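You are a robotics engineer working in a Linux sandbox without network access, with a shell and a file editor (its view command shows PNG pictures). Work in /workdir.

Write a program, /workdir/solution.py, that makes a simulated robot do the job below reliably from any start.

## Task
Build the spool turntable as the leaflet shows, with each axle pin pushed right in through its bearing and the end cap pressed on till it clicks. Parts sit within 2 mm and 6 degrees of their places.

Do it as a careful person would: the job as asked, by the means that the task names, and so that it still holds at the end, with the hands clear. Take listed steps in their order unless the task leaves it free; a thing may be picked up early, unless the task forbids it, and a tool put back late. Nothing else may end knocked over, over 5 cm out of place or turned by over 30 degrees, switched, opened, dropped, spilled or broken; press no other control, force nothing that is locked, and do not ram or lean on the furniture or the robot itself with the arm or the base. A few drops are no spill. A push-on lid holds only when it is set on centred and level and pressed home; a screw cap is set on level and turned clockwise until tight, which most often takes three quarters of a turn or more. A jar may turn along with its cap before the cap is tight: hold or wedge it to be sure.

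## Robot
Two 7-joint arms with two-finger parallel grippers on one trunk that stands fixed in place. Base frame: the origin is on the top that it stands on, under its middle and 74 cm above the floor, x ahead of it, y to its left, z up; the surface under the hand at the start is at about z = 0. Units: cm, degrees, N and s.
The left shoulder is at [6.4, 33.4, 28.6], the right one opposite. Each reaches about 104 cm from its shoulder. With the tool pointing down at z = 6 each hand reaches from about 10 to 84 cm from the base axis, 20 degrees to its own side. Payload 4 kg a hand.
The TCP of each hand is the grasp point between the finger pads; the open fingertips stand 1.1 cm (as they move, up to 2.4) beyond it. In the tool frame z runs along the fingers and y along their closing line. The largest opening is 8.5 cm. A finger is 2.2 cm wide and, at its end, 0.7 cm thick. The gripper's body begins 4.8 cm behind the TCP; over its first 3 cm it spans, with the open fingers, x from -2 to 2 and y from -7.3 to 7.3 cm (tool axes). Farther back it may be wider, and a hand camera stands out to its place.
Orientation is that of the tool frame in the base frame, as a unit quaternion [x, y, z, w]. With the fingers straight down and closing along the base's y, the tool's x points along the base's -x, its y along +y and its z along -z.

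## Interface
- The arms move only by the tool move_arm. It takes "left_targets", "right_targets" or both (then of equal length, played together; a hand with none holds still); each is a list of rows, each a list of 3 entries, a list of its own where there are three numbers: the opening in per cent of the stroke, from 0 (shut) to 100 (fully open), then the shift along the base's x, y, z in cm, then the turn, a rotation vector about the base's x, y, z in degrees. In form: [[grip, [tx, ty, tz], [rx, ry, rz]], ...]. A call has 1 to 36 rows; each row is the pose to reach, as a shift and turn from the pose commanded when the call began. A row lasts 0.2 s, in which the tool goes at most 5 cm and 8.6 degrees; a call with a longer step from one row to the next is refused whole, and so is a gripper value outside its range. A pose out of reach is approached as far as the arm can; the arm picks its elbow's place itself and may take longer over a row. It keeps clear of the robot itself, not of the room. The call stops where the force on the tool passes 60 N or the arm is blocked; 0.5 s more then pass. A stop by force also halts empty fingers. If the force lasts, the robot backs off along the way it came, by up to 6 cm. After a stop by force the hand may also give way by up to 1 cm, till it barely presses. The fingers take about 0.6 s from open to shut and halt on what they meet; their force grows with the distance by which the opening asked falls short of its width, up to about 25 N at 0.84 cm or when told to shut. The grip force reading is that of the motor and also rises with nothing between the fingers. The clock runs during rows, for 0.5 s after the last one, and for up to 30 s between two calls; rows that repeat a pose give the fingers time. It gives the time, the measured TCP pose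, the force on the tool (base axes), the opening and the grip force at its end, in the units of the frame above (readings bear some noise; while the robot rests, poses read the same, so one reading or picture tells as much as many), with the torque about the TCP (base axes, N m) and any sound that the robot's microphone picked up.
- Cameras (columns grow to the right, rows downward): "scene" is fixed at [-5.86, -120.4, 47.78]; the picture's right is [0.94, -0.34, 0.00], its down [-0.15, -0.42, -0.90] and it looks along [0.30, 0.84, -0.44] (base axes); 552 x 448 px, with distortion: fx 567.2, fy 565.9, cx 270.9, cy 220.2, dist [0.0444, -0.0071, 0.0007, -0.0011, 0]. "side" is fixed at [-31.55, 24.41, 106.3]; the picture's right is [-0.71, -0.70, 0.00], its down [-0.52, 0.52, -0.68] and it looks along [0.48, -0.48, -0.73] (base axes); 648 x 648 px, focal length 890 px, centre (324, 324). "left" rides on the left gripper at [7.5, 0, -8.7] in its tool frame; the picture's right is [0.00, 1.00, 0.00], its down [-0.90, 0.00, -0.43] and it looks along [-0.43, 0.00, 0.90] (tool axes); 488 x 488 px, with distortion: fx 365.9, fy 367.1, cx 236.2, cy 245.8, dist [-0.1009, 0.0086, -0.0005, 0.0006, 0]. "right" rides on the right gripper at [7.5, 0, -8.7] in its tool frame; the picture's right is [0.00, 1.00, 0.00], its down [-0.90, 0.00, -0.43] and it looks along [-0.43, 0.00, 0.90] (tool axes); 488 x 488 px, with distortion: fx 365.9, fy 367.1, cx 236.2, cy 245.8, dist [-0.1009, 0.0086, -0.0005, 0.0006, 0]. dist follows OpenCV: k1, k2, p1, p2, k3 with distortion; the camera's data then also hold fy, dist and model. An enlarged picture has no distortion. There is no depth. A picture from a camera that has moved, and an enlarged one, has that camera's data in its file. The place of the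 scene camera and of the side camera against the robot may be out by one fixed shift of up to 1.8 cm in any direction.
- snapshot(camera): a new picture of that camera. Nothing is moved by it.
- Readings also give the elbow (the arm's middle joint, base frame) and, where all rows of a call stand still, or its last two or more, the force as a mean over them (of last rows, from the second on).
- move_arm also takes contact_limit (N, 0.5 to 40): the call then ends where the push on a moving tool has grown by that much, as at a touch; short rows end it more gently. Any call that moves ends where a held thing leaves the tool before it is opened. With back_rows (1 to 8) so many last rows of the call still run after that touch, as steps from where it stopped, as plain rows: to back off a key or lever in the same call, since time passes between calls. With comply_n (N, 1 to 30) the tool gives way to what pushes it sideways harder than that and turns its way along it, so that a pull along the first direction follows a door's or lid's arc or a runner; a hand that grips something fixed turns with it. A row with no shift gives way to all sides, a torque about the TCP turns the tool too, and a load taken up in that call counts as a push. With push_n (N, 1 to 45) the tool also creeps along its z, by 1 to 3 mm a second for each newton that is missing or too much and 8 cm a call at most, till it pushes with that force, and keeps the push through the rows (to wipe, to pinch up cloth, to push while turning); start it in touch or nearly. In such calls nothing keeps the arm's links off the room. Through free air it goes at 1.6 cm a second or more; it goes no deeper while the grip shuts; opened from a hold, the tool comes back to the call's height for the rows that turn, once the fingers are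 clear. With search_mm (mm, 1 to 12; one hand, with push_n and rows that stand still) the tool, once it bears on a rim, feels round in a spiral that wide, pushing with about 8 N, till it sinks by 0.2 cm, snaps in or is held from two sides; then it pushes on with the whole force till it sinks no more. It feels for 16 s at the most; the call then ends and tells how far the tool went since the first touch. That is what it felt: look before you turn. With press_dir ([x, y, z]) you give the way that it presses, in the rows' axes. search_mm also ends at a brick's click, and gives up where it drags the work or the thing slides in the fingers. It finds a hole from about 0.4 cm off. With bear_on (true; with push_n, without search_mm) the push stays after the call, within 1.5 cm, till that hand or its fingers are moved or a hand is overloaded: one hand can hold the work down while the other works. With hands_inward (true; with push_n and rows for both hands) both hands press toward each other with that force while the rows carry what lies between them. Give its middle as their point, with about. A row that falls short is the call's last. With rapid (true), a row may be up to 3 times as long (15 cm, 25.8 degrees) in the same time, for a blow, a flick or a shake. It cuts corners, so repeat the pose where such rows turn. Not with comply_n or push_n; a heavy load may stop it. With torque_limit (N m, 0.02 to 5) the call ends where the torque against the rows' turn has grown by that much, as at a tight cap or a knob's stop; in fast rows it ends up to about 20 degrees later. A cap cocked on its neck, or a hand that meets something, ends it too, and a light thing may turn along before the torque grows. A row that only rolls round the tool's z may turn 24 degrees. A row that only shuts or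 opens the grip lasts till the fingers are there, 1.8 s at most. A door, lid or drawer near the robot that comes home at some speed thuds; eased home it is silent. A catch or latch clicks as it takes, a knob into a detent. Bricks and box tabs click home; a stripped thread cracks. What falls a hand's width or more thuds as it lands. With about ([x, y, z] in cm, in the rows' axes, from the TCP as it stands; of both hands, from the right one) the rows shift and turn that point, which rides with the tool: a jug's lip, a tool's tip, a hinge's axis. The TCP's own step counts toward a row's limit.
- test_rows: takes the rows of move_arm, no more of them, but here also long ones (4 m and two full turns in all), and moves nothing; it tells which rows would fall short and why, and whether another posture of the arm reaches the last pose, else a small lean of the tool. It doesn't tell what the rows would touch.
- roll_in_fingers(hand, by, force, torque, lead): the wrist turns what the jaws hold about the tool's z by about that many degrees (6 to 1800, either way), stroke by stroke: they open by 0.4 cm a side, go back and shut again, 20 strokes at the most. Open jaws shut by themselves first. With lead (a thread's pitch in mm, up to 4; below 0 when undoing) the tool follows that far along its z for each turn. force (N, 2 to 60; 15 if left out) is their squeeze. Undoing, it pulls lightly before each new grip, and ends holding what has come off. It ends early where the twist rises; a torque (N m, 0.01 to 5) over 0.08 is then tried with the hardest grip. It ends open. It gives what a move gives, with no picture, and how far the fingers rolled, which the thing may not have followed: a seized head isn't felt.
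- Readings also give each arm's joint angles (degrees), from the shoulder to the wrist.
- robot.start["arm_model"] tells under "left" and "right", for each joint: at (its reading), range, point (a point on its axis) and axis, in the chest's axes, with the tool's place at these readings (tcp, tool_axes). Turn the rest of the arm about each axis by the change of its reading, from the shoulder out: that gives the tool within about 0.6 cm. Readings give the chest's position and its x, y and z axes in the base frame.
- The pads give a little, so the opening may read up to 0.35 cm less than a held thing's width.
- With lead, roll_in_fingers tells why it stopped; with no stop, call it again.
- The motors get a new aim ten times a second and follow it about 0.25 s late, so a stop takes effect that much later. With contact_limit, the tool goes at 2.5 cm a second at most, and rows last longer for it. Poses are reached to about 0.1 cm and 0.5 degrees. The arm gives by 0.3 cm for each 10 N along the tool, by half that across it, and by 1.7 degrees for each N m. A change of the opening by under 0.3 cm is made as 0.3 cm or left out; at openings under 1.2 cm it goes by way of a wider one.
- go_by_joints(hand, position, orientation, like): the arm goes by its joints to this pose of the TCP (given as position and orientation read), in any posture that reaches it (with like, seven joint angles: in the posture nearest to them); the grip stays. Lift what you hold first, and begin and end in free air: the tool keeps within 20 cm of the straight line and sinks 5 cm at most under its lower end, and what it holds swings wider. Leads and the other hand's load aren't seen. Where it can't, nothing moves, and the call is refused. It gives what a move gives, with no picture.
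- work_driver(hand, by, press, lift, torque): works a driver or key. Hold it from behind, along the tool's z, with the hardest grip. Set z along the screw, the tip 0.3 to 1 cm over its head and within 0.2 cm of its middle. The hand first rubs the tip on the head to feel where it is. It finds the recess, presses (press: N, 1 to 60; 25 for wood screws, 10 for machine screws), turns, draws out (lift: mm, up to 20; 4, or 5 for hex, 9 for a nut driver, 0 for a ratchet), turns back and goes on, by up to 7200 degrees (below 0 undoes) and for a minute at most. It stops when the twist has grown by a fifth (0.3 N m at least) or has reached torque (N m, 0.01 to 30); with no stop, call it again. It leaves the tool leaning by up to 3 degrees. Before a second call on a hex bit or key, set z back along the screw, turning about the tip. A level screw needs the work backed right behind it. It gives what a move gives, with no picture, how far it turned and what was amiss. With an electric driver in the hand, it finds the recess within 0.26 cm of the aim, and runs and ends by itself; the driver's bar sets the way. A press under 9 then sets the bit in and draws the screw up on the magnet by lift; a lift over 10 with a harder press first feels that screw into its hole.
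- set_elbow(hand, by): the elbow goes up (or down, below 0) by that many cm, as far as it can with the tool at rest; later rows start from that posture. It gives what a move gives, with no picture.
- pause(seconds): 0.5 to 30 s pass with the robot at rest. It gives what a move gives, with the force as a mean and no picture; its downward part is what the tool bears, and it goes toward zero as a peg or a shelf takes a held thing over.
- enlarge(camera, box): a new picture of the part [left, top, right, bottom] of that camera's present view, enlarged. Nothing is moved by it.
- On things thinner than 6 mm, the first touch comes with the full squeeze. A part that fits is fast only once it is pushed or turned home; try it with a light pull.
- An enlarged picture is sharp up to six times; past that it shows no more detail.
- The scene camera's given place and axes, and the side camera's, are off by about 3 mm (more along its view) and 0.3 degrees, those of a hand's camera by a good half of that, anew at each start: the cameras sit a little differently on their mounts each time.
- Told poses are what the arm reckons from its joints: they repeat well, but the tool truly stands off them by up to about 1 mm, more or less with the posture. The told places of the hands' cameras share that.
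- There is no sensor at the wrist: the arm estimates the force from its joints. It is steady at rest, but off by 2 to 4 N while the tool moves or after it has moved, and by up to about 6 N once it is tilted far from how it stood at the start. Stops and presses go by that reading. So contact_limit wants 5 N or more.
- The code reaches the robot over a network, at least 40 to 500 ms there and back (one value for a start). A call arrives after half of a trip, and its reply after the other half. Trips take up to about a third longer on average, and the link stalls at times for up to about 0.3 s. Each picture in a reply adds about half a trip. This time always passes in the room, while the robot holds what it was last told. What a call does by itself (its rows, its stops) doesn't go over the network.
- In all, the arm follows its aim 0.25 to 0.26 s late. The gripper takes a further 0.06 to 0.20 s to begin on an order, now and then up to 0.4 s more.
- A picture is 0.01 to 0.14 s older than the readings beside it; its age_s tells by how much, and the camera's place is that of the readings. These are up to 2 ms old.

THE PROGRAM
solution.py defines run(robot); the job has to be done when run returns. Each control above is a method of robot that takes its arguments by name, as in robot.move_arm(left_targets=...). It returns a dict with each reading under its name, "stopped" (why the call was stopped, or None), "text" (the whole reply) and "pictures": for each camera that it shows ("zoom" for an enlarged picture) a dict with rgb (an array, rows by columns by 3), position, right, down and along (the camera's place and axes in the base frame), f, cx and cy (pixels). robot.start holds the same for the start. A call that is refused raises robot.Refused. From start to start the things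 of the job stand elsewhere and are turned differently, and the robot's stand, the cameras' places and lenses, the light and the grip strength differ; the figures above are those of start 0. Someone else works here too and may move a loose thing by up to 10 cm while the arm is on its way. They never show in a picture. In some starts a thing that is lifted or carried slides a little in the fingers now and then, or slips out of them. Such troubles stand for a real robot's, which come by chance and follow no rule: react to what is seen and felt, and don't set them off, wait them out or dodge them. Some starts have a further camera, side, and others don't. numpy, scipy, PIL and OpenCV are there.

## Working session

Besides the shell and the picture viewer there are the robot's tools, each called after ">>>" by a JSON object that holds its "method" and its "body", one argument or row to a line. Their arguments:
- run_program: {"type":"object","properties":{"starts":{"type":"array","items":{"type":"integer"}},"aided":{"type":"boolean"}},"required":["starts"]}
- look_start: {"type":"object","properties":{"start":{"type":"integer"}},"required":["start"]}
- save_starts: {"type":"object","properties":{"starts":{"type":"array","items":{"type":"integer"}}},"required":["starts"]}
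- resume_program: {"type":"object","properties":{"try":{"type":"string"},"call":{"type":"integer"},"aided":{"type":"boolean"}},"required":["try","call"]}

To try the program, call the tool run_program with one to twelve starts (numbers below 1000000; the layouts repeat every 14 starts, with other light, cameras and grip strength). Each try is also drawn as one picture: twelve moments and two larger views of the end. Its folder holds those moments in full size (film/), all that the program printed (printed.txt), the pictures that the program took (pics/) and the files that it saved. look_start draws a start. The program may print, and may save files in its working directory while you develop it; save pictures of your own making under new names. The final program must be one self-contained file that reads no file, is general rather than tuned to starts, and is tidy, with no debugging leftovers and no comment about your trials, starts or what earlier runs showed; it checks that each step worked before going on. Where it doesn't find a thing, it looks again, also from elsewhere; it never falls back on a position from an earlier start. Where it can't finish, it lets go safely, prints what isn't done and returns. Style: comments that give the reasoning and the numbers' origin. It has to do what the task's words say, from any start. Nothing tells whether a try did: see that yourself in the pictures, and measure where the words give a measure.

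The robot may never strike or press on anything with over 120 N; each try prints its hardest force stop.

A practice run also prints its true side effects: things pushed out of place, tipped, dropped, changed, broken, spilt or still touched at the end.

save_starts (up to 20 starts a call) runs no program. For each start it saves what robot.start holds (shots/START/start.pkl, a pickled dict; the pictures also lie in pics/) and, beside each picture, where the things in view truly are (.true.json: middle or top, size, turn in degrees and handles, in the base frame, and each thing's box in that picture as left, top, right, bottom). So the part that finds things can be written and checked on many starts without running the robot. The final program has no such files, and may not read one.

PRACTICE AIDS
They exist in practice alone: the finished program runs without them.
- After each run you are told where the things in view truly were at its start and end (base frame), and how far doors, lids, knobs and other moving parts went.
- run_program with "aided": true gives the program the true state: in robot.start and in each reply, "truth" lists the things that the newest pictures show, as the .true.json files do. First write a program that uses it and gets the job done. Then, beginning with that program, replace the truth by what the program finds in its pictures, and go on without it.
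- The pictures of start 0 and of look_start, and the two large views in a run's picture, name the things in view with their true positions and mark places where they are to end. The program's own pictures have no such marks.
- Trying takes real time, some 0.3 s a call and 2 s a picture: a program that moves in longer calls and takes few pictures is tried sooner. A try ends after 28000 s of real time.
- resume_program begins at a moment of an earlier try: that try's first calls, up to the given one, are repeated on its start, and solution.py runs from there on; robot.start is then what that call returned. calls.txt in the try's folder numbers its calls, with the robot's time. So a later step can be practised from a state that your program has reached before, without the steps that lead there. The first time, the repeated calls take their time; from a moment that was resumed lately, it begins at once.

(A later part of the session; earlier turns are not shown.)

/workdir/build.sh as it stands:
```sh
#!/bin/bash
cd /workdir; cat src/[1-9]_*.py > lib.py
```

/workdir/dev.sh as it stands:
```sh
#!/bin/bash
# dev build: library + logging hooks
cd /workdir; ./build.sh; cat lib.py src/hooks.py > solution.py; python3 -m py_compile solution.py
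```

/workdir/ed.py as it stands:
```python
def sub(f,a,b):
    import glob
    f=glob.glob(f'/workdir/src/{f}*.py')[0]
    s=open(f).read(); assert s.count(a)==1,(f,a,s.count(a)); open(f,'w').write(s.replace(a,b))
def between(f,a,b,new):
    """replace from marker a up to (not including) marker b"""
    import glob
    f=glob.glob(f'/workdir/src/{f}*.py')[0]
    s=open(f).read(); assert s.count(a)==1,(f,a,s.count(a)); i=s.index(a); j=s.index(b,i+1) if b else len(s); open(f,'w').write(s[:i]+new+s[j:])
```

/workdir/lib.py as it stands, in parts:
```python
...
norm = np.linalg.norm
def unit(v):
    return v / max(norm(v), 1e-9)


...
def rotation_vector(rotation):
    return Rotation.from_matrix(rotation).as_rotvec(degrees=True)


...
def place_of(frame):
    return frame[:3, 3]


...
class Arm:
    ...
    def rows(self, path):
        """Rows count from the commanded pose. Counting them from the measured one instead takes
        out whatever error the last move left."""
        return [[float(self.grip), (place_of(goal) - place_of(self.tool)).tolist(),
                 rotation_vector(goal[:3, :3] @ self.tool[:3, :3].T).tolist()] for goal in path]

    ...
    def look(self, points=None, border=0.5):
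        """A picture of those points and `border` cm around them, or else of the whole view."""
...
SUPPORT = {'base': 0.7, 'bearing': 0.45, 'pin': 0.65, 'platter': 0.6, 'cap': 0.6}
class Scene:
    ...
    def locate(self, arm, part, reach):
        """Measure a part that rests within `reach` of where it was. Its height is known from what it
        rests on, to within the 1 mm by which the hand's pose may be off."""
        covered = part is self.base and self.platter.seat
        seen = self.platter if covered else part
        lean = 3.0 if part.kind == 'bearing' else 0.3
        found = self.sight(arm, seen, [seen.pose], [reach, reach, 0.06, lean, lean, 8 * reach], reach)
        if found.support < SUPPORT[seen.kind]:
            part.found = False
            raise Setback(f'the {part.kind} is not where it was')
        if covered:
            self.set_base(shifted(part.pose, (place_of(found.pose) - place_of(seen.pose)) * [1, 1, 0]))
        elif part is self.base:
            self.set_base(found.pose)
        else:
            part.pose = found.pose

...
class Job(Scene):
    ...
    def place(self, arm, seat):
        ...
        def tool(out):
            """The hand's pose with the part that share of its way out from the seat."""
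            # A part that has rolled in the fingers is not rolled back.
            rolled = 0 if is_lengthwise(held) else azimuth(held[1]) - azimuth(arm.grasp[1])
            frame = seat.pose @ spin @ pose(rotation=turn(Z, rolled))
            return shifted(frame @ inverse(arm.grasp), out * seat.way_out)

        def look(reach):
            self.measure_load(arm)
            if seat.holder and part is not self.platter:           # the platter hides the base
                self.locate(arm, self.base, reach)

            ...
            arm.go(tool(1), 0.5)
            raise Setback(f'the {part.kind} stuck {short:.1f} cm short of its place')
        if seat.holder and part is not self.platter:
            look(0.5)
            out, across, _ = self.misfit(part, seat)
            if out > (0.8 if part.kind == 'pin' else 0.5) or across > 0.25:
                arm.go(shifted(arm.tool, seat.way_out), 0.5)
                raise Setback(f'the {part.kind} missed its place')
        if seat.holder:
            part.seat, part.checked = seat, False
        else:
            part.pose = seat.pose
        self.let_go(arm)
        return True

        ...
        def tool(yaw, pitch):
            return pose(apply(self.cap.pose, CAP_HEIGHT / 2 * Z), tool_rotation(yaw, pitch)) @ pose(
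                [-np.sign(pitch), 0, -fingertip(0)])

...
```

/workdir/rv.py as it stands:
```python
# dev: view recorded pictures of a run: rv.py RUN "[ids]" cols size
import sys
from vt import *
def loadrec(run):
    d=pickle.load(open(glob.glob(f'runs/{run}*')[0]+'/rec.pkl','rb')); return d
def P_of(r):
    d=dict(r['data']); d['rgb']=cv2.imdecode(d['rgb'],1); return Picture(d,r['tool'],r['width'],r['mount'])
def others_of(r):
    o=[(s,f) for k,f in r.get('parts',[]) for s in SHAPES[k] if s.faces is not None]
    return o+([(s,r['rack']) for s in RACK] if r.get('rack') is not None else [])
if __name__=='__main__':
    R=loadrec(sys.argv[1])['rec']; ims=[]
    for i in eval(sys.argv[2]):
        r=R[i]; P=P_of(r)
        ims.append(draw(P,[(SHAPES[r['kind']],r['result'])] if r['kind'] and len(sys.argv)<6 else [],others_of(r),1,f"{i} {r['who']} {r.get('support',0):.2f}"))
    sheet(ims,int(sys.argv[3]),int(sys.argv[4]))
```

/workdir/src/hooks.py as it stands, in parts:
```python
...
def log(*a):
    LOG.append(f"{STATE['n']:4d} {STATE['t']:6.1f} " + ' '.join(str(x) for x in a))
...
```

```bash
cd /workdir; cut -c1-260 runs/018_start4/log.txt
```

```text
   0    0.0 SURVEY 
   1    1.2     mv l 3  [37.45 -2.58 32.99] [0 0 0] F [-1.3 -0.1 -0.6] w 8.51 q [ 44  23  -8  73   3  84 129]  
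   2    2.4     mv l 3  [31.82  3.77 33.04] [0 0 0] F [-0.4 -0.2  0.6] w 8.51 q [ 41  11  -9  90   2  79 130]  
   3    3.5     mv r 3  [ 41.65 -50.27  33.02] [0 0 0] F [ 0.1  0.3 -0.4] w 8.51 q [   5   13   39   90   -8   80 -145]  
   4    4.3     mv r 1  [ 41.15 -50.    32.96] [0 0 0] F [0.5 0.4 0.5] w 8.51 q [   5   12   39   91   -8   80 -145]  
   6    8.8     mv r 19  [ 12.78 -71.36  33.02] [100   0   0] F [ 2.   0.3 -0.2] w 8.51 q [-49  12  39  91  -8  80   9]  
   8   13.7     mv l 21  [22.5  -2.37 32.94] [115   0   0] F [-1.   0.5 -0.1] w 8.51 q [65 11  0 90  0 79  0]  
  10   14.8   wide#0 l
  12   19.0     mv l 17  [35.94  7.94 33.  ] [30  0  0] F [-1.6 -0.2 -0.5] w 8.51 q [ 37  12  -4  89   1  80 109]  
  14   20.0   wide#1 l
  15   20.0     test left hand would fall short: row 15, 16, 17, 18, 19 (row 15: joint 6, 7 at its end (1 is at the shoulder); short by 1.2 cm and 115.0 degrees; another posture of the arm reaches the last pose)
  17   21.2     test left hand would fall short: row 15, 16, 17, 18, 19, 20 (row 15: joint 6, 7 at its end (1 is at the shoulder); short by 1.2 cm and 115.0 degrees; another posture of the arm reaches the last pose)
  18   21.2     test left hand would fall short: row 16, 17, 18, 19, 20 (row 16: joint 6, 7 at its end (1 is at the shoulder); short by 1.2 cm and 115.0 degrees; another posture of the arm reaches the last pose)
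  19   21.2     test left hand would fall short: row 16, 17, 18, 19, 20 (row 16: joint 6, 7 at its end (1 is at the shoulder); short by 1.2 cm and 117.0 degrees; another posture of the arm reaches the last pose)
  20   21.2     test left hand would fall short: row 15, 16, 17, 18, 19 (row 15: joint 6, 7 at its end (1 is at the shoulder); short by 1.2 cm and 115.0 degrees; another posture of the arm reaches the last pose)
  22   22.4     test left hand would fall short: row 15, 16, 17, 18, 19, 20 (row 15: joint 6, 7 at its end (1 is at the shoulder); short by 1.2 cm and 115.0 degrees; another posture of the arm reaches the last pose)
  23   22.4     test left hand would fall short: row 16, 17, 18, 19, 20 (row 16: joint 6, 7 at its end (1 is at the shoulder); short by 1.2 cm and 115.0 degrees; another posture of the arm reaches the last pose)
  24   22.4     test left hand would fall short: row 16, 17, 18, 19, 20 (row 16: joint 6, 7 at its end (1 is at the shoulder); short by 1.2 cm and 117.0 degrees; another posture of the arm reaches the last pose)
  24   22.4 !! survey the left hand cannot get out of the way
  25   22.4     test left hand would fall short: row 15, 16, 17, 18, 19 (row 15: joint 6, 7 at its end (1 is at the shoulder); short by 1.2 cm and 115.0 degrees; another posture of the arm reaches the last pose)
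  27   23.7     test left hand would fall short: row 15, 16, 17, 18, 19, 20 (row 15: joint 6, 7 at its end (1 is at the shoulder); short by 1.2 cm and 115.0 degrees; another posture of the arm reaches the last pose)
  28   23.7     test left hand would fall short: row 16, 17, 18, 19, 20 (row 16: joint 6, 7 at its end (1 is at the shoulder); short by 1.2 cm and 115.0 degrees; another posture of the arm reaches the last pose)
  29   23.7     test left hand would fall short: row 16, 17, 18, 19, 20 (row 16: joint 6, 7 at its end (1 is at the shoulder); short by 1.2 cm and 117.0 degrees; another posture of the arm reaches the last pose)
```

```bash
cd /workdir; cat > /tmp/e.py <<'E'
from ed import *
between(5,"        return [[float(self.grip)","    def would_reach",'''        rows, last = [], np.zeros(3)
        for goal in path:
            vector = rotation_vector(goal[:3, :3] @ self.tool[:3, :3].T)
            last = min(vector, vector - 360 * unit(vector), key=lambda option: norm(option - last))     # past half a turn
            rows.append([float(self.grip), (place_of(goal) - place_of(self.tool)).tolist(), last.tolist()])
        return rows

''')
E
python3 /tmp/e.py; ./dev.sh
```

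```text
(no output)
```

>>> {"method": "run_program", "body": {
  "starts": [4],
  "aided": true
}}

```text
start 4: the program ran to its end; ended at 390 s after 295 calls; force stops 0; side effects: tt pin0 is still touched; picture: runs/019_start4/film.png
truly, at the start (base frame, cm): turntable base middle [19.6, -27.1, 3.0], turned -78.0 degrees; ball bearing middle [28.9, -4.8, 1.5], turned 0.0 degrees; axle pin middle [8.4, -17.3, 0.7], turned -148.0 degrees; ball bearing middle [28.9, -8.8, 1.5], turned 0.0 degrees; axle pin middle [14.0, -8.9, 0.7], turned 156.0 degrees; ball bearing middle [28.9, -12.8, 1.5], turned 0.0 degrees; axle pin middle [23.9, 1.6, 0.7], turned -164.0 degrees; ball bearing middle [29.0, -1.4, 1.6], turned -90.0 degrees; platter middle [21.3, -48.4, 1.1], turned 4.0 degrees; end cap middle [9.4, -42.3, 0.8], turned 134.0 degrees; leaflet middle [48.6, -21.5, 13.3], turned -89.0 degrees; clogged hot end middle [20.9, 19.9, 1.5], turned -90.0 degrees; clamp nut middle [25.3, 35.6, 7.0], turned -90.0 degrees; leaflet middle [48.9, 37.0, 13.3], turned -90.0 degrees
truly, at the end (base frame, cm): turntable base middle [31.5, 53.3, 31.9], turned -75.0 degrees; ball bearing middle [35.2, 49.8, 30.8], turned 14.0 degrees; axle pin middle [33.2, 59.0, 30.9], turned 72.0 degrees; ball bearing middle [26.9, 52.1, 29.7], turned 10.0 degrees; axle pin middle [14.0, -8.9, 0.7], turned 156.0 degrees; ball bearing middle [33.0, 58.1, 30.9], turned 18.0 degrees; axle pin middle [23.9, 1.6, 0.7], turned -164.0 degrees; ball bearing middle [29.0, -1.4, 1.6], turned -90.0 degrees; platter middle [21.3, -48.4, 1.1], turned 4.0 degrees; end cap middle [9.4, -42.3, 0.8], turned 134.0 degrees; clamp nut middle [25.3, 35.6, 7.0], turned -90.0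 degrees; leaflet middle [48.9, 37.0, 13.3], turned -90.0 degrees; fan shroud middle [22.8, 37.0, 5.0], turned -90.0 degrees; new hot end middle [20.9, 37.0, 4.4], turned -90.0 degrees
Trying again: the base is not where it was.
Giving up: the base cannot be found.
calls 295 t 390.1 pics 78 cpu 18
```

```bash
cd /workdir; grep -n -v "^ *[0-9]* *[0-9.]*     mv" runs/019_start4/log.txt | cut -c1-170 | sed -n '1,200p' | awk 'NR<=200' | grep -v "wide#" | head -90
```

```text
1:   0    0.0 SURVEY 
28:  46   61.2 IDENTIFY base [ 19.75 -27.  ]
30:  50   66.8   see#10 identify r base s=0.88 L=77 d=[-0.17 -0.06 -0.02] a=7.9 z=-0.02 err [-0.02  0.04 -0.02] T [19.6, -27.1, 3.0] y-78 t0 0.7s
31:  50   66.8 IDENTIFY pin [  7.94 -17.42]
33:  54   71.6   see#11 identify r pin s=0.82 L=10 d=[-0.06 -0.13  0.08] a=2.3 z=0.78 err [0.04 0.08 0.08] T [8.4, -17.3, 0.7] y-148 t90 0.5s
34:  54   71.6 IDENTIFY pin [23.53  1.63]
36:  58   76.2   see#12 identify r pin s=0.77 L=11 d=[-0.23 -0.27  0.05] a=13.7 z=0.75 err [-0.02  0.04  0.05] T [23.9, 1.6, 0.7] y-164 t90 0.5s
37:  58   76.2 IDENTIFY pin [13.55 -8.67]
39:  62   80.4   see#13 identify r pin s=0.84 L=11 d=[-0.2   0.11 -0.01] a=6.2 z=0.69 err [-0.08  0.03 -0.01] T [14.0, -8.9, 0.7] y156 t90 0.5s
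40:  62   80.4 IDENTIFY platter [ 21.25 -48.5 ]
42:  66   86.8   see#14 identify r platter s=0.69 L=57 d=[-0.01 -0.03 -0.04] a=1.9 z=-0.04 err [-0.07 -0.14 -0.04] T [21.3, -48.4, 1.1] y4 t0 0.0s
43:  66   86.8 IDENTIFY cap [  9.35 -42.25]
44:  67   86.8   see#15 identify r cap s=0.98 L=6 d=[ 0.15 -0.01 -0.04] a=0.9 z=0.71 err [ 0.1   0.03 -0.09] T [9.4, -42.3, 0.8] y134 t0 0.2s
45:  67   86.8   -> mounts [(3, [0.09, -0.02, -0.23], 0.27), (7, [0.06, -0.19, -0.2], 0.2)]
46:  67   86.8 PICK bearing left -> bearing 1 in its fork cost 0.0 at [ 29.   -12.62   1.5 ] [90. -0.  0.]
50:  74  103.9   see#16 locate l bearing s=0.83 L=9 d=[-0.07 -0.1   0.02] a=2.6 z=1.52 err [0.03 0.07 0.02] T [28.9, -12.8, 1.5] y0 t90 0.1s
53:  78  108.0   see#17 locate l bearing s=0.87 L=10 d=[-0.   -0.05  0.03] a=2.1 z=1.55 err [0.02 0.03 0.05] T [28.9, -12.8, 1.5] y0 t90 0.1s
56:  82  111.8   see#18 measure_load l bearing s=0.84 L=13 d=[ 0.03 -0.02  0.05] a=1.8 z=3.63 err [-0.07  0.04  0.13] T [29.0, -12.8, 3.5] y0 t90 0.1s
57:  82  111.8 PLACE bearing 1 in its fork
59:  86  115.7   see#19 measure_load l bearing s=0.92 L=13 d=[ 0.03 -0.06  0.  ] a=1.7 z=8.52 err [-0.06 -0.06  0.12] T [21.2, -22.3, 8.4] y-47 t88 0.1s
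60:  87  115.7   see#20 locate l base s=0.92 L=75 d=[ 0.02 -0.02  0.03] a=0.3 z=0.00 err [0.   0.02 0.  ] T [19.6, -27.1, 3.0] y-78 t0 0.2s
63:  91  120.0   see#21 measure_load l bearing s=0.87 L=13 d=[0.01 0.04 0.02] a=1.6 z=3.88 err [-0.04 -0.    0.08] T [21.2, -22.3, 3.8] y-24 t90 0.1s
64:  92  120.0   see#22 locate l base s=0.91 L=69 d=[-0.01 -0.   -0.01] a=0.0 z=-0.01 err [-0.    0.02 -0.01] T [19.6, -27.1, 3.0] y-78 t0 0.1s
68:  97  125.3   see#23 measure_load l bearing s=0.90 L=7 d=[-0.05 -0.01  0.01] a=0.5 z=1.72 err [-0.06 -0.06  0.12] T [21.1, -22.3, 1.6] y-46 t88 0.1s
69:  98  125.3   see#24 locate l base s=0.87 L=69 d=[-0.04  0.01  0.01] a=0.1 z=0.01 err [-0.04  0.03  0.01] T [19.6, -27.1, 3.0] y-78 t0 0.1s
72: 100  128.9 INSPECT bearing
73: 102  130.0   see#25 locate l base s=0.92 L=70 d=[ 0.    0.01 -0.01] a=0.1 z=-0.01 err [-0.04  0.04 -0.01] T [19.6, -27.1, 3.0] y-78 t0 0.1s
74: 103  130.0   see#26 sits_in l bearing s=0.88 L=7 d=[-0.01 -0.02  0.03] a=2.5 z=1.64 err [-0.03  0.09  0.04] T [21.1, -22.4, 1.6] y-18 t90 0.2s
75: 103  130.0   -> misfit bearing 1 in its fork [0.03 0.03 2.13]
76: 103  130.0 PICK bearing left -> bearing 3 in its fork cost 0.0 at [29.   -4.62  1.5 ] [90. -0.  0.]
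78: 107  136.1   see#27 locate l bearing s=0.81 L=9 d=[-0.05 -0.1   0.03] a=2.6 z=1.53 err [0.05 0.07 0.03] T [28.9, -4.8, 1.5] y0 t90 0.1s
81: 111  141.0   see#28 locate l bearing s=0.83 L=10 d=[-0.03 -0.05  0.01] a=2.1 z=1.54 err [0.02 0.02 0.04] T [28.9, -4.8, 1.5] y0 t90 0.1s
84: 115  145.0   see#29 measure_load l bearing s=0.86 L=13 d=[ 0.04 -0.01  0.  ] a=1.3 z=3.60 err [-0.02 -0.04  0.1 ] T [29.0, -4.8, 3.5] y-8 t90 0.1s
85: 115  145.0 PLACE bearing 3 in its fork
87: 119  150.1   see#30 measure_load l bearing s=0.91 L=13 d=[ 0.03 -0.02  0.11] a=1.5 z=8.64 err [-0.02 -0.06  0.14] T [22.9, -30.7, 8.5] y17 t88 0.1s
88: 120  150.1   see#31 locate l base s=0.79 L=46 d=[-0.07  0.04  0.03] a=0.1 z=0.02 err [-0.1   0.08  0.02] T [19.6, -27.1, 3.0] y-78 t0 0.1s
91: 124  154.5   see#32 measure_load l bearing s=0.87 L=13 d=[ 0.01  0.01 -0.01] a=1.7 z=3.89 err [0.05 0.03 0.09] T [22.8, -30.7, 3.8] y35 t89 0.1s
92: 125  154.5   see#33 locate l base s=0.76 L=39 d=[ 0.05 -0.03  0.  ] a=0.1 z=0.02 err [-0.06  0.05  0.02] T [19.6, -27.1, 3.0] y-78 t0 0.1s
95: 129  159.0   see#34 measure_load l bearing s=0.92 L=8 d=[ 0.01 -0.02  0.01] a=0.5 z=1.71 err [-0.   -0.05  0.11] T [22.9, -30.7, 1.6] y21 t88 0.1s
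96: 130  159.0   see#35 locate l base s=0.81 L=27 d=[-0.04  0.04 -0.02] a=0.1 z=0.01 err [-0.1   0.09  0.01] T [19.6, -27.1, 3.0] y-78 t0 0.1s
99: 132  162.6 INSPECT bearing
100: 134  163.7   see#36 locate l base s=0.77 L=43 d=[-0.03  0.03  0.01] a=0.3 z=0.02 err [-0.14  0.13  0.02] T [19.6, -27.1, 3.0] y-78 t0 0.1s
101: 135  163.7   see#37 sits_in l bearing s=0.94 L=7 d=[ 0.02 -0.04 -0.03] a=3.6 z=1.60 err [-0.05  0.1   0.  ] T [22.9, -30.8, 1.6] y42 t90 0.1s
102: 135  163.7   -> misfit bearing 3 in its fork [-0.03  0.04  3.02]
103: 135  163.7 PICK bearing left -> bearing 2 in its fork cost 0.1 at [29.   -8.62  1.5 ] [90.  7.  0.]
105: 139  168.7   see#38 locate l bearing s=0.93 L=10 d=[-0.09 -0.16  0.05] a=0.6 z=1.55 err [0.01 0.02 0.05] T [28.9, -8.8, 1.5] y0 t90 0.1s
108: 143  172.5   see#39 locate l bearing s=0.97 L=11 d=[ 0.02 -0.05 -0.02] a=0.6 z=1.53 err [ 0.03 -0.03  0.03] T [28.9, -8.8, 1.5] y0 t90 0.1s
112: 148  177.3   see#40 measure_load l bearing s=0.93 L=13 d=[-0.02  0.01  0.06] a=0.1 z=3.62 err [ 0.02 -0.01  0.12] T [28.9, -8.8, 3.5] y-2 t90 0.1s
113: 148  177.3 PLACE bearing 2 in its fork
115: 152  183.4   see#41 measure_load l bearing s=0.99 L=13 d=[-0.04  0.01  0.02] a=0.1 z=8.45 err [-0.04 -0.    0.05] T [14.6, -28.0, 8.4] y68 t89 0.1s
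116: 153  183.4   see#42 locate l base s=0.88 L=64 d=[-0.01 -0.05 -0.02] a=0.3 z=-0.01 err [-0.14  0.07 -0.01] T [19.6, -27.1, 3.0] y-78 t0 0.1s
119: 157  187.9   see#43 measure_load l bearing s=0.99 L=13 d=[-0.02  0.01  0.02] a=0.1 z=3.83 err [0.02 0.01 0.03] T [14.6, -28.1, 3.8] y89 t90 0.1s
120: 158  187.9   see#44 locate l base s=0.85 L=62 d=[0.03 0.02 0.02] a=0.1 z=0.01 err [-0.1   0.09  0.01] T [19.6, -27.1, 3.0] y-78 t0 0.1s
124: 163  193.2   see#45 measure_load l bearing s=0.83 L=7 d=[-0.01 -0.02  0.03] a=1.2 z=1.70 err [-0.03 -0.02  0.1 ] T [14.6, -28.1, 1.6] y92 t90 0.1s
125: 164  193.2   see#46 locate l base s=0.86 L=60 d=[-0.04 -0.04  0.02] a=0.0 z=0.02 err [-0.04  0.06  0.02] T [19.5, -27.1, 3.0] y-78 t0 0.1s
128: 166  197.3 INSPECT bearing
129: 168  198.4   see#47 locate l base s=0.89 L=65 d=[ 0.   -0.    0.01] a=0.1 z=0.03 err [-0.03  0.05  0.03] T [19.5, -27.1, 3.0] y-78 t0 0.1s
130: 169  198.4   see#48 sits_in l bearing s=0.97 L=9 d=[ 0.04 -0.01  0.12] a=1.4 z=1.78 err [ 0.01 -0.01  0.18] T [14.6, -28.1, 1.6] y101 t90 0.2s
131: 169  198.4   -> misfit bearing 2 in its fork [0.12 0.04 1.2 ]
132: 169  198.4 PICK pin left -> axle pin 1 cost 0.0 at [  8.27 -17.33   0.78] [32. -0. -0.]
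135: 174  210.2   see#49 locate l pin s=0.90 L=10 d=[-0.05 -0.07 -0.01] a=0.2 z=0.77 err [-0.01  0.01  0.07] T [8.4, -17.3, 0.7] y-148 t90 0.1s
138: 178  215.2   see#50 locate l pin s=0.92 L=9 d=[-0.   -0.03 -0.01] a=0.1 z=0.76 err [-0.02 -0.02  0.06] T [8.4, -17.3, 0.7] y-148 t90 0.1s
142: 184  223.1   see#51 measure_load l pin s=0.88 L=7 d=[-0.03 -0.05  0.03] a=0.6 z=3.44 err [-0.03  0.01  0.13] T [8.4, -17.4, 3.3] y-52 t90 0.1s
143: 184  223.1 PLACE axle pin 1
146: 189  233.6   see#52 measure_load l pin s=0.88 L=7 d=[-0.03 -0.03  0.04] a=0.2 z=8.17 err [0.03 0.04 0.07] T [21.9, -19.4, 8.1] y-117 t91 0.1s
147: 190  233.6   see#53 locate l base s=0.84 L=25 d=[ 0.04 -0.05  0.  ] a=0.3 z=0.04 err [0.01 0.02 0.04] T [19.5, -27.1, 3.0] y-78 t0 0.1s
150: 194  238.0   see#54 measure_load l pin s=0.88 L=7 d=[-0.04 -0.02  0.02] a=0.5 z=1.63 err [0.03 0.02 0.13] T [21.9, -19.4, 1.5] y-117 t91 0.1s
151: 195  238.0   see#55 locate l base s=0.80 L=12 d=[0.03 0.02 0.02] a=0.1 z=0.05 err [0.04 0.03 0.05] T [19.5, -27.1, 3.0] y-78 t0 0.1s
155: 200  243.4   see#56 measure_load l pin s=0.83 L=3 d=[0.   0.02 0.05] a=2.3 z=1.76 err [0.02 0.03 0.16] T [21.2, -21.8, 1.6] y-134 t91 0.1s
156: 201  243.4   see#57 locate l base s=0.50 L=4 d=[-0.12 -0.17  0.  ] a=0.1 z=0.06 err [-0.09  0.16  0.06] T [19.5, -27.4, 3.0] y-78 t0 0.1s
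157: 201  243.4 !! place the base is not where it was
158: 201  243.4 RECOVER 
160: 204  248.1 SEARCH base
```

```bash
cd /workdir; sed -n 143,160p runs/019_start4/log.txt | grep mv | cut -c1-220; ./py rv.py 019 "[48,53,54,55,56,57]" 3 400
```

```text
 186  228.8     mv l 24  [ 18.08 -17.42  10.01] [156   0   1] F [-0.9 -0.2 -1.1] w 1.6 q [ 89  41  21  89 -18  52 -38]  
 187  232.6     mv l 16  [ 22.42 -17.91   9.96] [-108    1    0] F [-0.3  0.5 -1.3] w 1.6 q [  97   48   46   86  -38   62 -115]  
 191  235.0     mv l 2  [ 22.51 -17.9    6.39] [-108    1    0] F [-1.2  0.9 -0.1] w 1.6 q [  96   51   43   88  -40   57 -113]  
 192  237.0     mv l 6 feel [ 22.45 -17.91   3.43] [-108    1    0] F [0.2 1.1 0.6] w 1.6 q [  95   54   42   89  -42   54 -112]  
 196  239.2     mv l 1  [ 22.55 -17.83   3.44] [-108    1    0] F [-0.6  1.3  0.8] w 1.6 q [  95   54   41   89  -42   54 -112]  
 197  240.0     mv l 1  [ 22.41 -17.96   3.45] [-108    1    0] F [-0.5  1.5  0.4] w 1.6 q [  95   54   42   89  -42   54 -112]  
 198  242.3     mv l 9 feel [ 21.7  -20.35   3.55] [-108    0    0] F [0.3 2.7 0.7] w 1.6 q [  96   56   42   83  -41   57 -116]  
 203  247.0     mv l 5  [ 21.72 -20.32   6.48] [-108    0    0] F [-0.9  0.8 -2.5] w 1.6 q [  96   53   43   82  -40   60 -117]  
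```

View /workdir/pics/m.png

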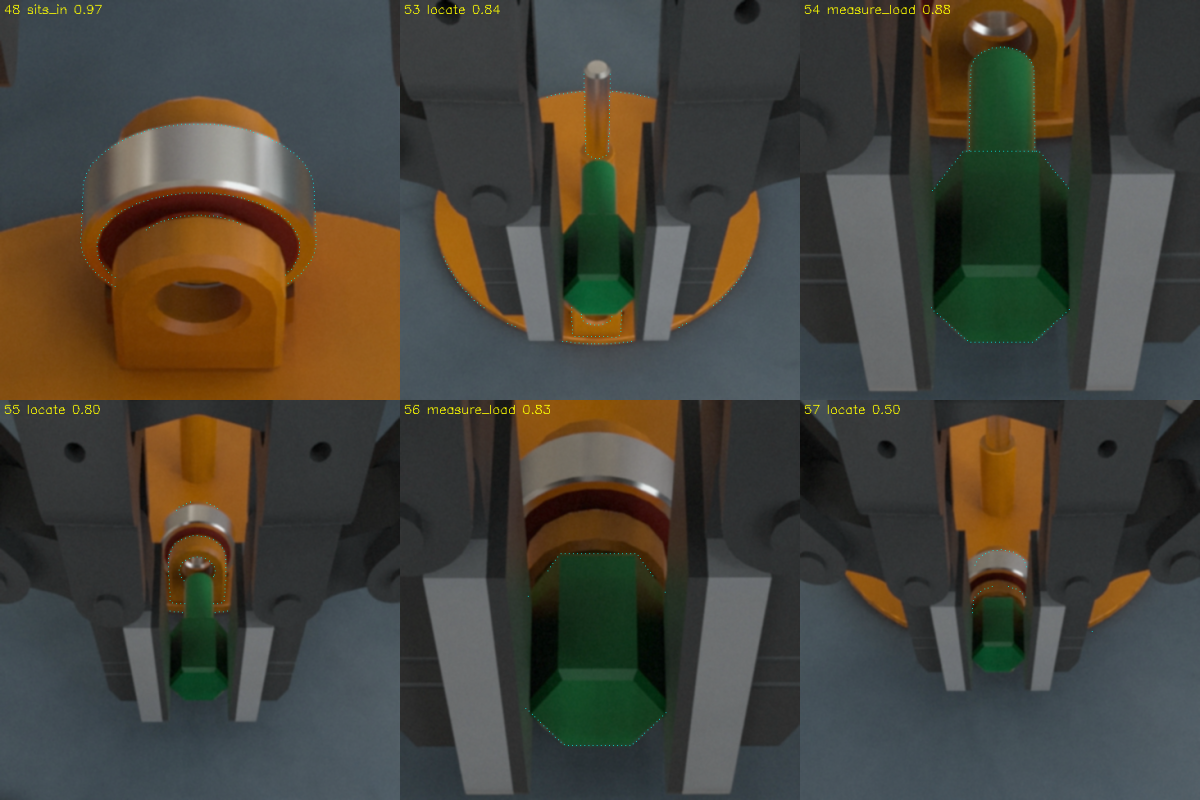

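```bash
cd /workdir; cat > /tmp/e.py <<'E'
from ed import *
between(8,"        if seat.holder and part is not self.platter:\n            look(0.5)","        if seat.holder:\n            part.seat","")
sub(7,"""        if found.support < SUPPORT[seen.kind]:
            part.found = False""","""        # Fingers that hold a pin hide all of the base but one fork, whose edges are faint.
        if found.support < (0.4 if part is self.base and found.length < 20 else SUPPORT[seen.kind]):
            part.found = False""")
E
python3 /tmp/e.py; ./dev.sh; cat > lg <<'E'
#!/bin/bash
# lg RUN [from] [to]: condensed log
f=$(ls -d /workdir/runs/$1* | head -1)/log.txt
awk -v a=${2:-0} -v b=${3:-99999} '$1>=a && $1<=b' $f | sed -E 's/^ *([0-9]+) +([0-9]+)\.[0-9] +/\1 \2 /; s/  +/ /g; s/ [0-9.]+s$//; s/\[ /[/g; s/ \]/]/g; s/-0\. /0 /g; s/0\.([0-9])/.\1/g' 
E
chmod +x lg
```

```text
(no output)
```

>>> {"method": "run_program", "body": {
  "starts": [4],
  "aided": true
}}

```text
start 4: the program ran to its end; ended at 548 s after 416 calls; force stops 0; side effects: none; picture: runs/020_start4/film.png
truly, at the start (base frame, cm): turntable base middle [19.6, -27.1, 3.0], turned -78.0 degrees; ball bearing middle [28.9, -4.8, 1.5], turned 0.0 degrees; axle pin middle [8.4, -17.3, 0.7], turned -148.0 degrees; ball bearing middle [28.9, -8.8, 1.5], turned 0.0 degrees; axle pin middle [14.0, -8.9, 0.7], turned 156.0 degrees; ball bearing middle [28.9, -12.8, 1.5], turned 0.0 degrees; axle pin middle [23.9, 1.6, 0.7], turned -164.0 degrees; ball bearing middle [29.0, -1.4, 1.6], turned -90.0 degrees; platter middle [21.3, -48.4, 1.1], turned 4.0 degrees; end cap middle [9.4, -42.3, 0.8], turned 134.0 degrees; leaflet middle [48.6, -21.5, 13.3], turned -89.0 degrees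; clogged hot end middle [20.9, 19.9, 1.5], turned -90.0 degrees; clamp nut middle [25.3, 35.6, 7.0], turned -90.0 degrees; leaflet middle [48.9, 37.0, 13.3], turned -90.0 degrees
truly, at the end (base frame, cm): turntable base middle [19.2, -27.2, 3.0], turned -8.0 degrees; ball bearing middle [23.9, -25.3, 1.6], turned 112.0 degrees; axle pin middle [14.6, -23.7, 1.6], turned -113.0 degrees; ball bearing middle [18.5, -32.2, 1.6], turned -8.0 degrees; axle pin middle [14.0, -8.9, 0.7], turned 156.0 degrees; ball bearing middle [15.3, -24.2, 1.6], turned 53.0 degrees; axle pin middle [24.6, -25.0, 1.6], turned -83.0 degrees; ball bearing middle [29.0, -1.4, 1.6], turned -90.0 degrees; platter middle [21.3, -48.4, 1.1], turned 4.0 degrees; end cap middle [9.4, -42.3, 0.8], turned 134.0 degrees; clamp nut middle [25.3, 35.6, 7.0], turned -90.0 degrees; leaflet middle [48.9, 37.0, 13.3], turned -90.0 degrees; fan shroud middle [22.8, 37.0, 5.0], turned -90.0 degrees; new hot end middle [20.9, 37.0, 4.4], turned -90.0 degrees
Trying again: the bearing is not in its place.
Giving up: the bearing cannot be found.
calls 416 t 548.0 pics 104 cpu 27
```

```bash
cd /workdir; ./lg 020 196 330 | grep -v " mv .* [0-9]\{2\} \[" | cut -c1-150 | head -100
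```

```text
198 243 see#52 locate l base s=.84 L=66 d=[.01 .09 0.] a=.3 z=.04 err [-.05 .03 .04] T [19.4, -27.4, 3.0] y-78 t0
199 246 mv l 11 feel [21.09 -21.84 3.38] [162 0 0] F [-.6 .2 .1] w 4.45 q [86 53 22 79 -22 52 -41] 
200 247 mv l 2 [21.08 -21.86 3.43] [162 0 0] F [-.8 -.2 .6] w 3.47 q [86 53 22 79 -21 52 -42] 
201 249 mv l 2 [21.08 -21.84 3.4] [162 0 0] F [-.7 .2 .1] w 4.03 q [86 53 22 79 -21 52 -42] 
202 250 mv l 6 [21.1 -21.83 8.43] [162 0 0] F [-1.1 -.2 -.4] w 4.03 q [87 49 24 77 -20 58 -42] 
202 250 INSPECT pin
204 252 see#53 locate l base s=.83 L=65 d=[-.04 .06 -.01] a=.1 z=.03 err [-.08 .08 .03] T [19.4, -27.4, 3.0] y-78 t0
205 252 see#54 sits_in l pin s=.78 L=6 d=[.03 .06 -.01] a=2.2 z=1.63 err [-.11 .03 .03] T [21.2, -21.8, 1.6] y-74 t92
205 252 -> misfit axle pin 1 [.06 .01 .96]
205 252 PICK pin left -> axle pin 3 cost .1 at [23.69 1.56 .78] [16. 0 0.]
208 260 mv l 1 [22.44 1.19 7.66] [16 0 0] F [0. 1.2 -1.] w 2.83 q [51 29 -15 121 14 31 87] 
210 261 see#55 locate l pin s=.92 L=10 d=[.02 -.01 .03] a=.3 z=.81 err [0. .01 .11] T [23.9, 1.6, .7] y-164 t90
211 262 mv l 1 [22.51 1.22 5.66] [17 -1 0] F [-.3 .9 -.5] w 2.83 q [51 32 -14 122 15 28 86] 
212 264 mv l 6 feel [22.36 1.11 2.64] [17 0 0] F [-.4 .1 -.6] w 2.83 q [54 36 -12 123 18 22 84] 
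214 265 see#56 locate l pin s=.92 L=9 d=[-.03 -.03 -.06] a=.2 z=.75 err [-.03 -.02 .05] T [23.9, 1.6, .7] y-164 t90
215 267 mv l 2 [22.37 1.1 2.67] [17 0 0] F [-.3 .1 -.3] w 1.6 q [54 36 -12 123 18 22 84] 
216 268 mv l 1 [22.36 1.1 3.33] [17 0 0] F [.2 .4 -1.3] w 1.6 q [54 35 -12 123 17 23 84] 
218 272 mv l 3 [22.36 1.14 5.3] [17 0 0] F [-.4 .3 -.9] w 1.6 q [52 32 -14 122 16 27 85] 
220 274 see#57 measure_load l pin s=.88 L=7 d=[0 -.03 .02] a=.8 z=3.40 err [-.04 -.01 .09] T [23.9, 1.6, 3.3] y119 t90
220 274 PLACE axle pin 3
224 280 see#58 measure_load l pin s=.86 L=7 d=[-.03 0. -.01] a=.1 z=8.20 err [.03 -.04 .1] T [24.7, -33.3, 8.1] y143 t91
225 280 see#59 locate l base s=.77 L=25 d=[-.05 .01 -.01] a=.1 z=.02 err [-.14 .09 .02] T [19.4, -27.4, 3.0] y-78 t0
226 281 mv l 2 [25.86 -34.52 6.34] [132 1 0] F [-.4 .6 -.5] w 1.6 q [76 71 13 28 -13 83 -22] 
227 283 mv l 6 feel [25.84 -34.41 3.44] [132 1 0] F [-.3 .2 -.6] w 1.6 q [76 72 13 32 -13 78 -22] 
229 284 see#60 measure_load l pin s=.81 L=7 d=[0 -.04 .07] a=.6 z=1.67 err [.02 -.08 .17] T [24.7, -33.2, 1.5] y162 t91
230 284 see#61 locate l base s=.74 L=13 d=[.02 -.05 .02] a=.1 z=.04 err [-.12 .05 .04] T [19.4, -27.4, 3.0] y-78 t0
231 285 mv l 1 [25.83 -34.56 3.38] [132 1 0] F [.1 -.1 -.6] w 1.6 q [76 73 13 29 -13 80 -22] 
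232 286 mv l 1 [25.83 -34.48 3.52] [132 1 0] F [.1 -.2 -.4] w 1.6 q [76 73 13 30 -13 79 -22] 
233 289 mv l 9 feel [24.21 -32.66 3.54] [132 1 0] F [1.6 -2.4 1.9] w 1.6 q [78 68 13 42 -13 73 -21] 
234 290 mv l 2 [24.15 -32.55 3.33] [132 1 0] F [-.2 .1 0.] w 2.16 q [78 68 12 42 -13 72 -21] 
235 291 mv l 6 [24.21 -32.62 8.35] [132 1 0] F [-.3 0. -.1] w 2.16 q [78 65 12 39 -12 78 -22] 
235 291 INSPECT pin
237 293 see#62 locate l base s=.76 L=31 d=[-.16 .29 -0.] a=.1 z=.04 err [-.08 .04 .04] T [19.2, -27.1, 3.0] y-78 t0
238 293 see#63 sits_in l pin s=.97 L=6 d=[.07 -.11 .06] a=.9 z=1.68 err [-.02 -.02 .07] T [23.1, -31.4, 1.6] y159 t92
238 293 -> misfit axle pin 3 [.13 .07 .89]
238 293 PUSH_PIN_HOME 
242 298 see#64 locate l base s=.88 L=67 d=[-.01 -.1 -.02] a=.3 z=.02 err [-.09 -.05 .02] T [19.2, -27.1, 3.0] y-78 t0
243 301 mv l 10 feel [23.01 -31.47 3.38] [-138 0 0] F [-.4 .2 -1.3] w 4.45 q [85 66 29 50 -29 70 -104] 
244 302 mv l 2 [23.04 -31.46 3.41] [-138 0 0] F [-.3 .2 -1.5] w 3.47 q [86 65 29 51 -29 69 -104] 
245 304 mv l 2 [23.04 -31.47 3.43] [-138 1 0] F [-.2 .1 -1.5] w 4.03 q [86 65 29 51 -29 69 -104] 
246 306 mv l 7 [23.05 -31.4 8.51] [-138 0 1] F [-.2 -.4 -2.] w 4.03 q [85 62 30 49 -27 74 -105] 
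246 306 INSPECT pin
248 307 see#65 locate l base s=.86 L=67 d=[-.01 -.07 0.] a=.3 z=.02 err [-.1 -.01 .02] T [19.2, -27.2, 3.0] y-78 t0
249 307 see#66 sits_in l pin s=.79 L=7 d=[.07 -.05 0.] a=2.8 z=1.61 err [-.04 -.01 .02] T [23.1, -31.5, 1.6] y163 t92
249 307 -> misfit axle pin 3 [.08 .02 1.45]
249 307 MOVE_BASE 
249 307 PICK base left -> a handier place cost .0 at [19.09 -27.22 .02] [75. 0 0.]
252 315 mv l 2 [19.22 -27.17 11.27] [75 0 0] F [0. -.7 -.7] w 2.04 q [77 51 -1 62 1 66 27] 
254 316 see#67 locate l base s=.84 L=65 d=[.13 .1 -.02] a=.2 z=-.00 err [.03 .09 -0.] T [19.2, -27.2, 3.0] y-78 t0
255 317 mv l 1 [19.18 -27.13 9.32] [75 0 0] F [-.9 .5 -.4] w 2.04 q [77 53 -1 64 1 64 27] 
256 319 mv l 7 feel [19.2 -27.08 6.37] [75 0 0] F [-1.5 .6 .3] w 2.04 q [77 55 -1 65 1 60 27] 
258 320 see#68 locate l base s=.86 L=65 d=[.01 -.03 .03] a=.1 z=.03 err [.04 .05 .03] T [19.2, -27.2, 3.0] y-78 t0
259 321 mv l 1 [19.3 -27.18 6.27] [75 0 0] F [-2.1 .5 0.] w 2.04 q [77 55 -1 65 1 60 27] 
260 322 mv l 2 [19.28 -27.19 6.27] [75 0 0] F [-2.3 .2 .1] w .76 q [77 55 -1 65 1 60 27] 
262 328 mv l 4 [19.14 -27.18 6.33] [145 -1 0] F [.1 -1.2 -.5] w .76 q [85 55 16 66 -15 60 -33] 
263 329 mv l 2 [19.17 -27.17 6.2] [145 -1 0] F [-.2 -.8 -.3] w 1.4 q [85 55 16 66 -15 60 -33] 
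264 331 mv l 7 [19.14 -27.14 11.29] [145 0 0] F [-.5 0. -1.2] w 1.4 q [85 51 16 64 -14 66 -34] 
266 332 see#69 locate l base s=.76 L=68 d=[-.02 .08 -.03] a=.3 z=.05 err [-.1 .03 .05] T [19.2, -27.2, 3.0] y-8 t0
266 332 INSPECT bearing
268 334 mv l 6 [15. -23.98 8.24] [135 0 0] F [.4 -.4 -.1] w 1.4 q [87 49 13 75 -12 58 -28] 
270 335 see#70 locate l base s=.81 L=68 d=[.05 .01 -.07] a=.4 z=-.02 err [-.03 .02 -.02] T [19.2, -27.2, 3.0] y-8 t0
271 335 see#71 sits_in l bearing s=.30 L=9 d=[.03 .04 -.23] a=4.1 z=1.86 err [-.06 .12 .26] T [15.3, -24.2, 1.6] y53 t90
275 341 see#72 locate l base s=.83 L=75 d=[-.03 -.06 .03] a=.2 z=.01 err [-.04 -.03 .01] T [19.2, -27.2, 3.0] y-8 t0
276 341 see#73 sits_in l bearing s=.25 L=7 d=[-.02 0. -.11] a=5.7 z=1.52 err [-.13 .03 -.08] T [15.3, -24.2, 1.6] y53 t90
281 352 see#74 locate l base s=.74 L=53 d=[.1 -.01 .03] a=.3 z=.04 err [.05 -.04 .04] T [19.2, -27.2, 3.0] y-8 t0
282 352 see#75 sits_in l bearing s=.18 L=9 d=[-.03 -.07 .15] a=9.6 z=1.79 err [-.05 -.07 .19] T [15.3, -24.2, 1.6] y53 t90
282 352 !! inspect the bearing is not in its place
282 352 RECOVER 
284 356 mv l 5 [15.38 -24.14 11.26] [-15 0 0] F [-.3 -.3 .3] w 1.4 q [69 49 -22 72 19 63 101] 
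285 357 SEARCH bearing
286 357 test left hand would fall short: row 3, 4, 5, 6, 7 (row 3: the arm would meet the other arm; short by 2.1 cm and 4.0 degrees; another posture 
291 362 wide#76 l
292 362 test left hand would fall short: row 5, 6, 7, 8, 9, 10, 11, 12, 13, 14, 15, 16, 17, 18, 19, 20 (row 5: the arm would meet the other arm; short
297 369 wide#77 l
300 377 mv l 6 [22.19 -17.2 18.46] [-105 0 0] F [-.7 .6 -.5] w 1.4 q [98 41 48 81 -31 71 -122] 
302 378 wide#78 l
304 380 mv l 9 [23.97 -1.97 31.89] [-105 0 0] F [-.1 1.1 .7] w 1.4 q [100 28 54 77 -23 86 -123] 
306 381 wide#79 l
311 393 wide#80 l
316 403 wide#81 l
320 409 wide#82 l
324 415 wide#83 l
329 425 wide#84 l
330 425 wide#85 r
```

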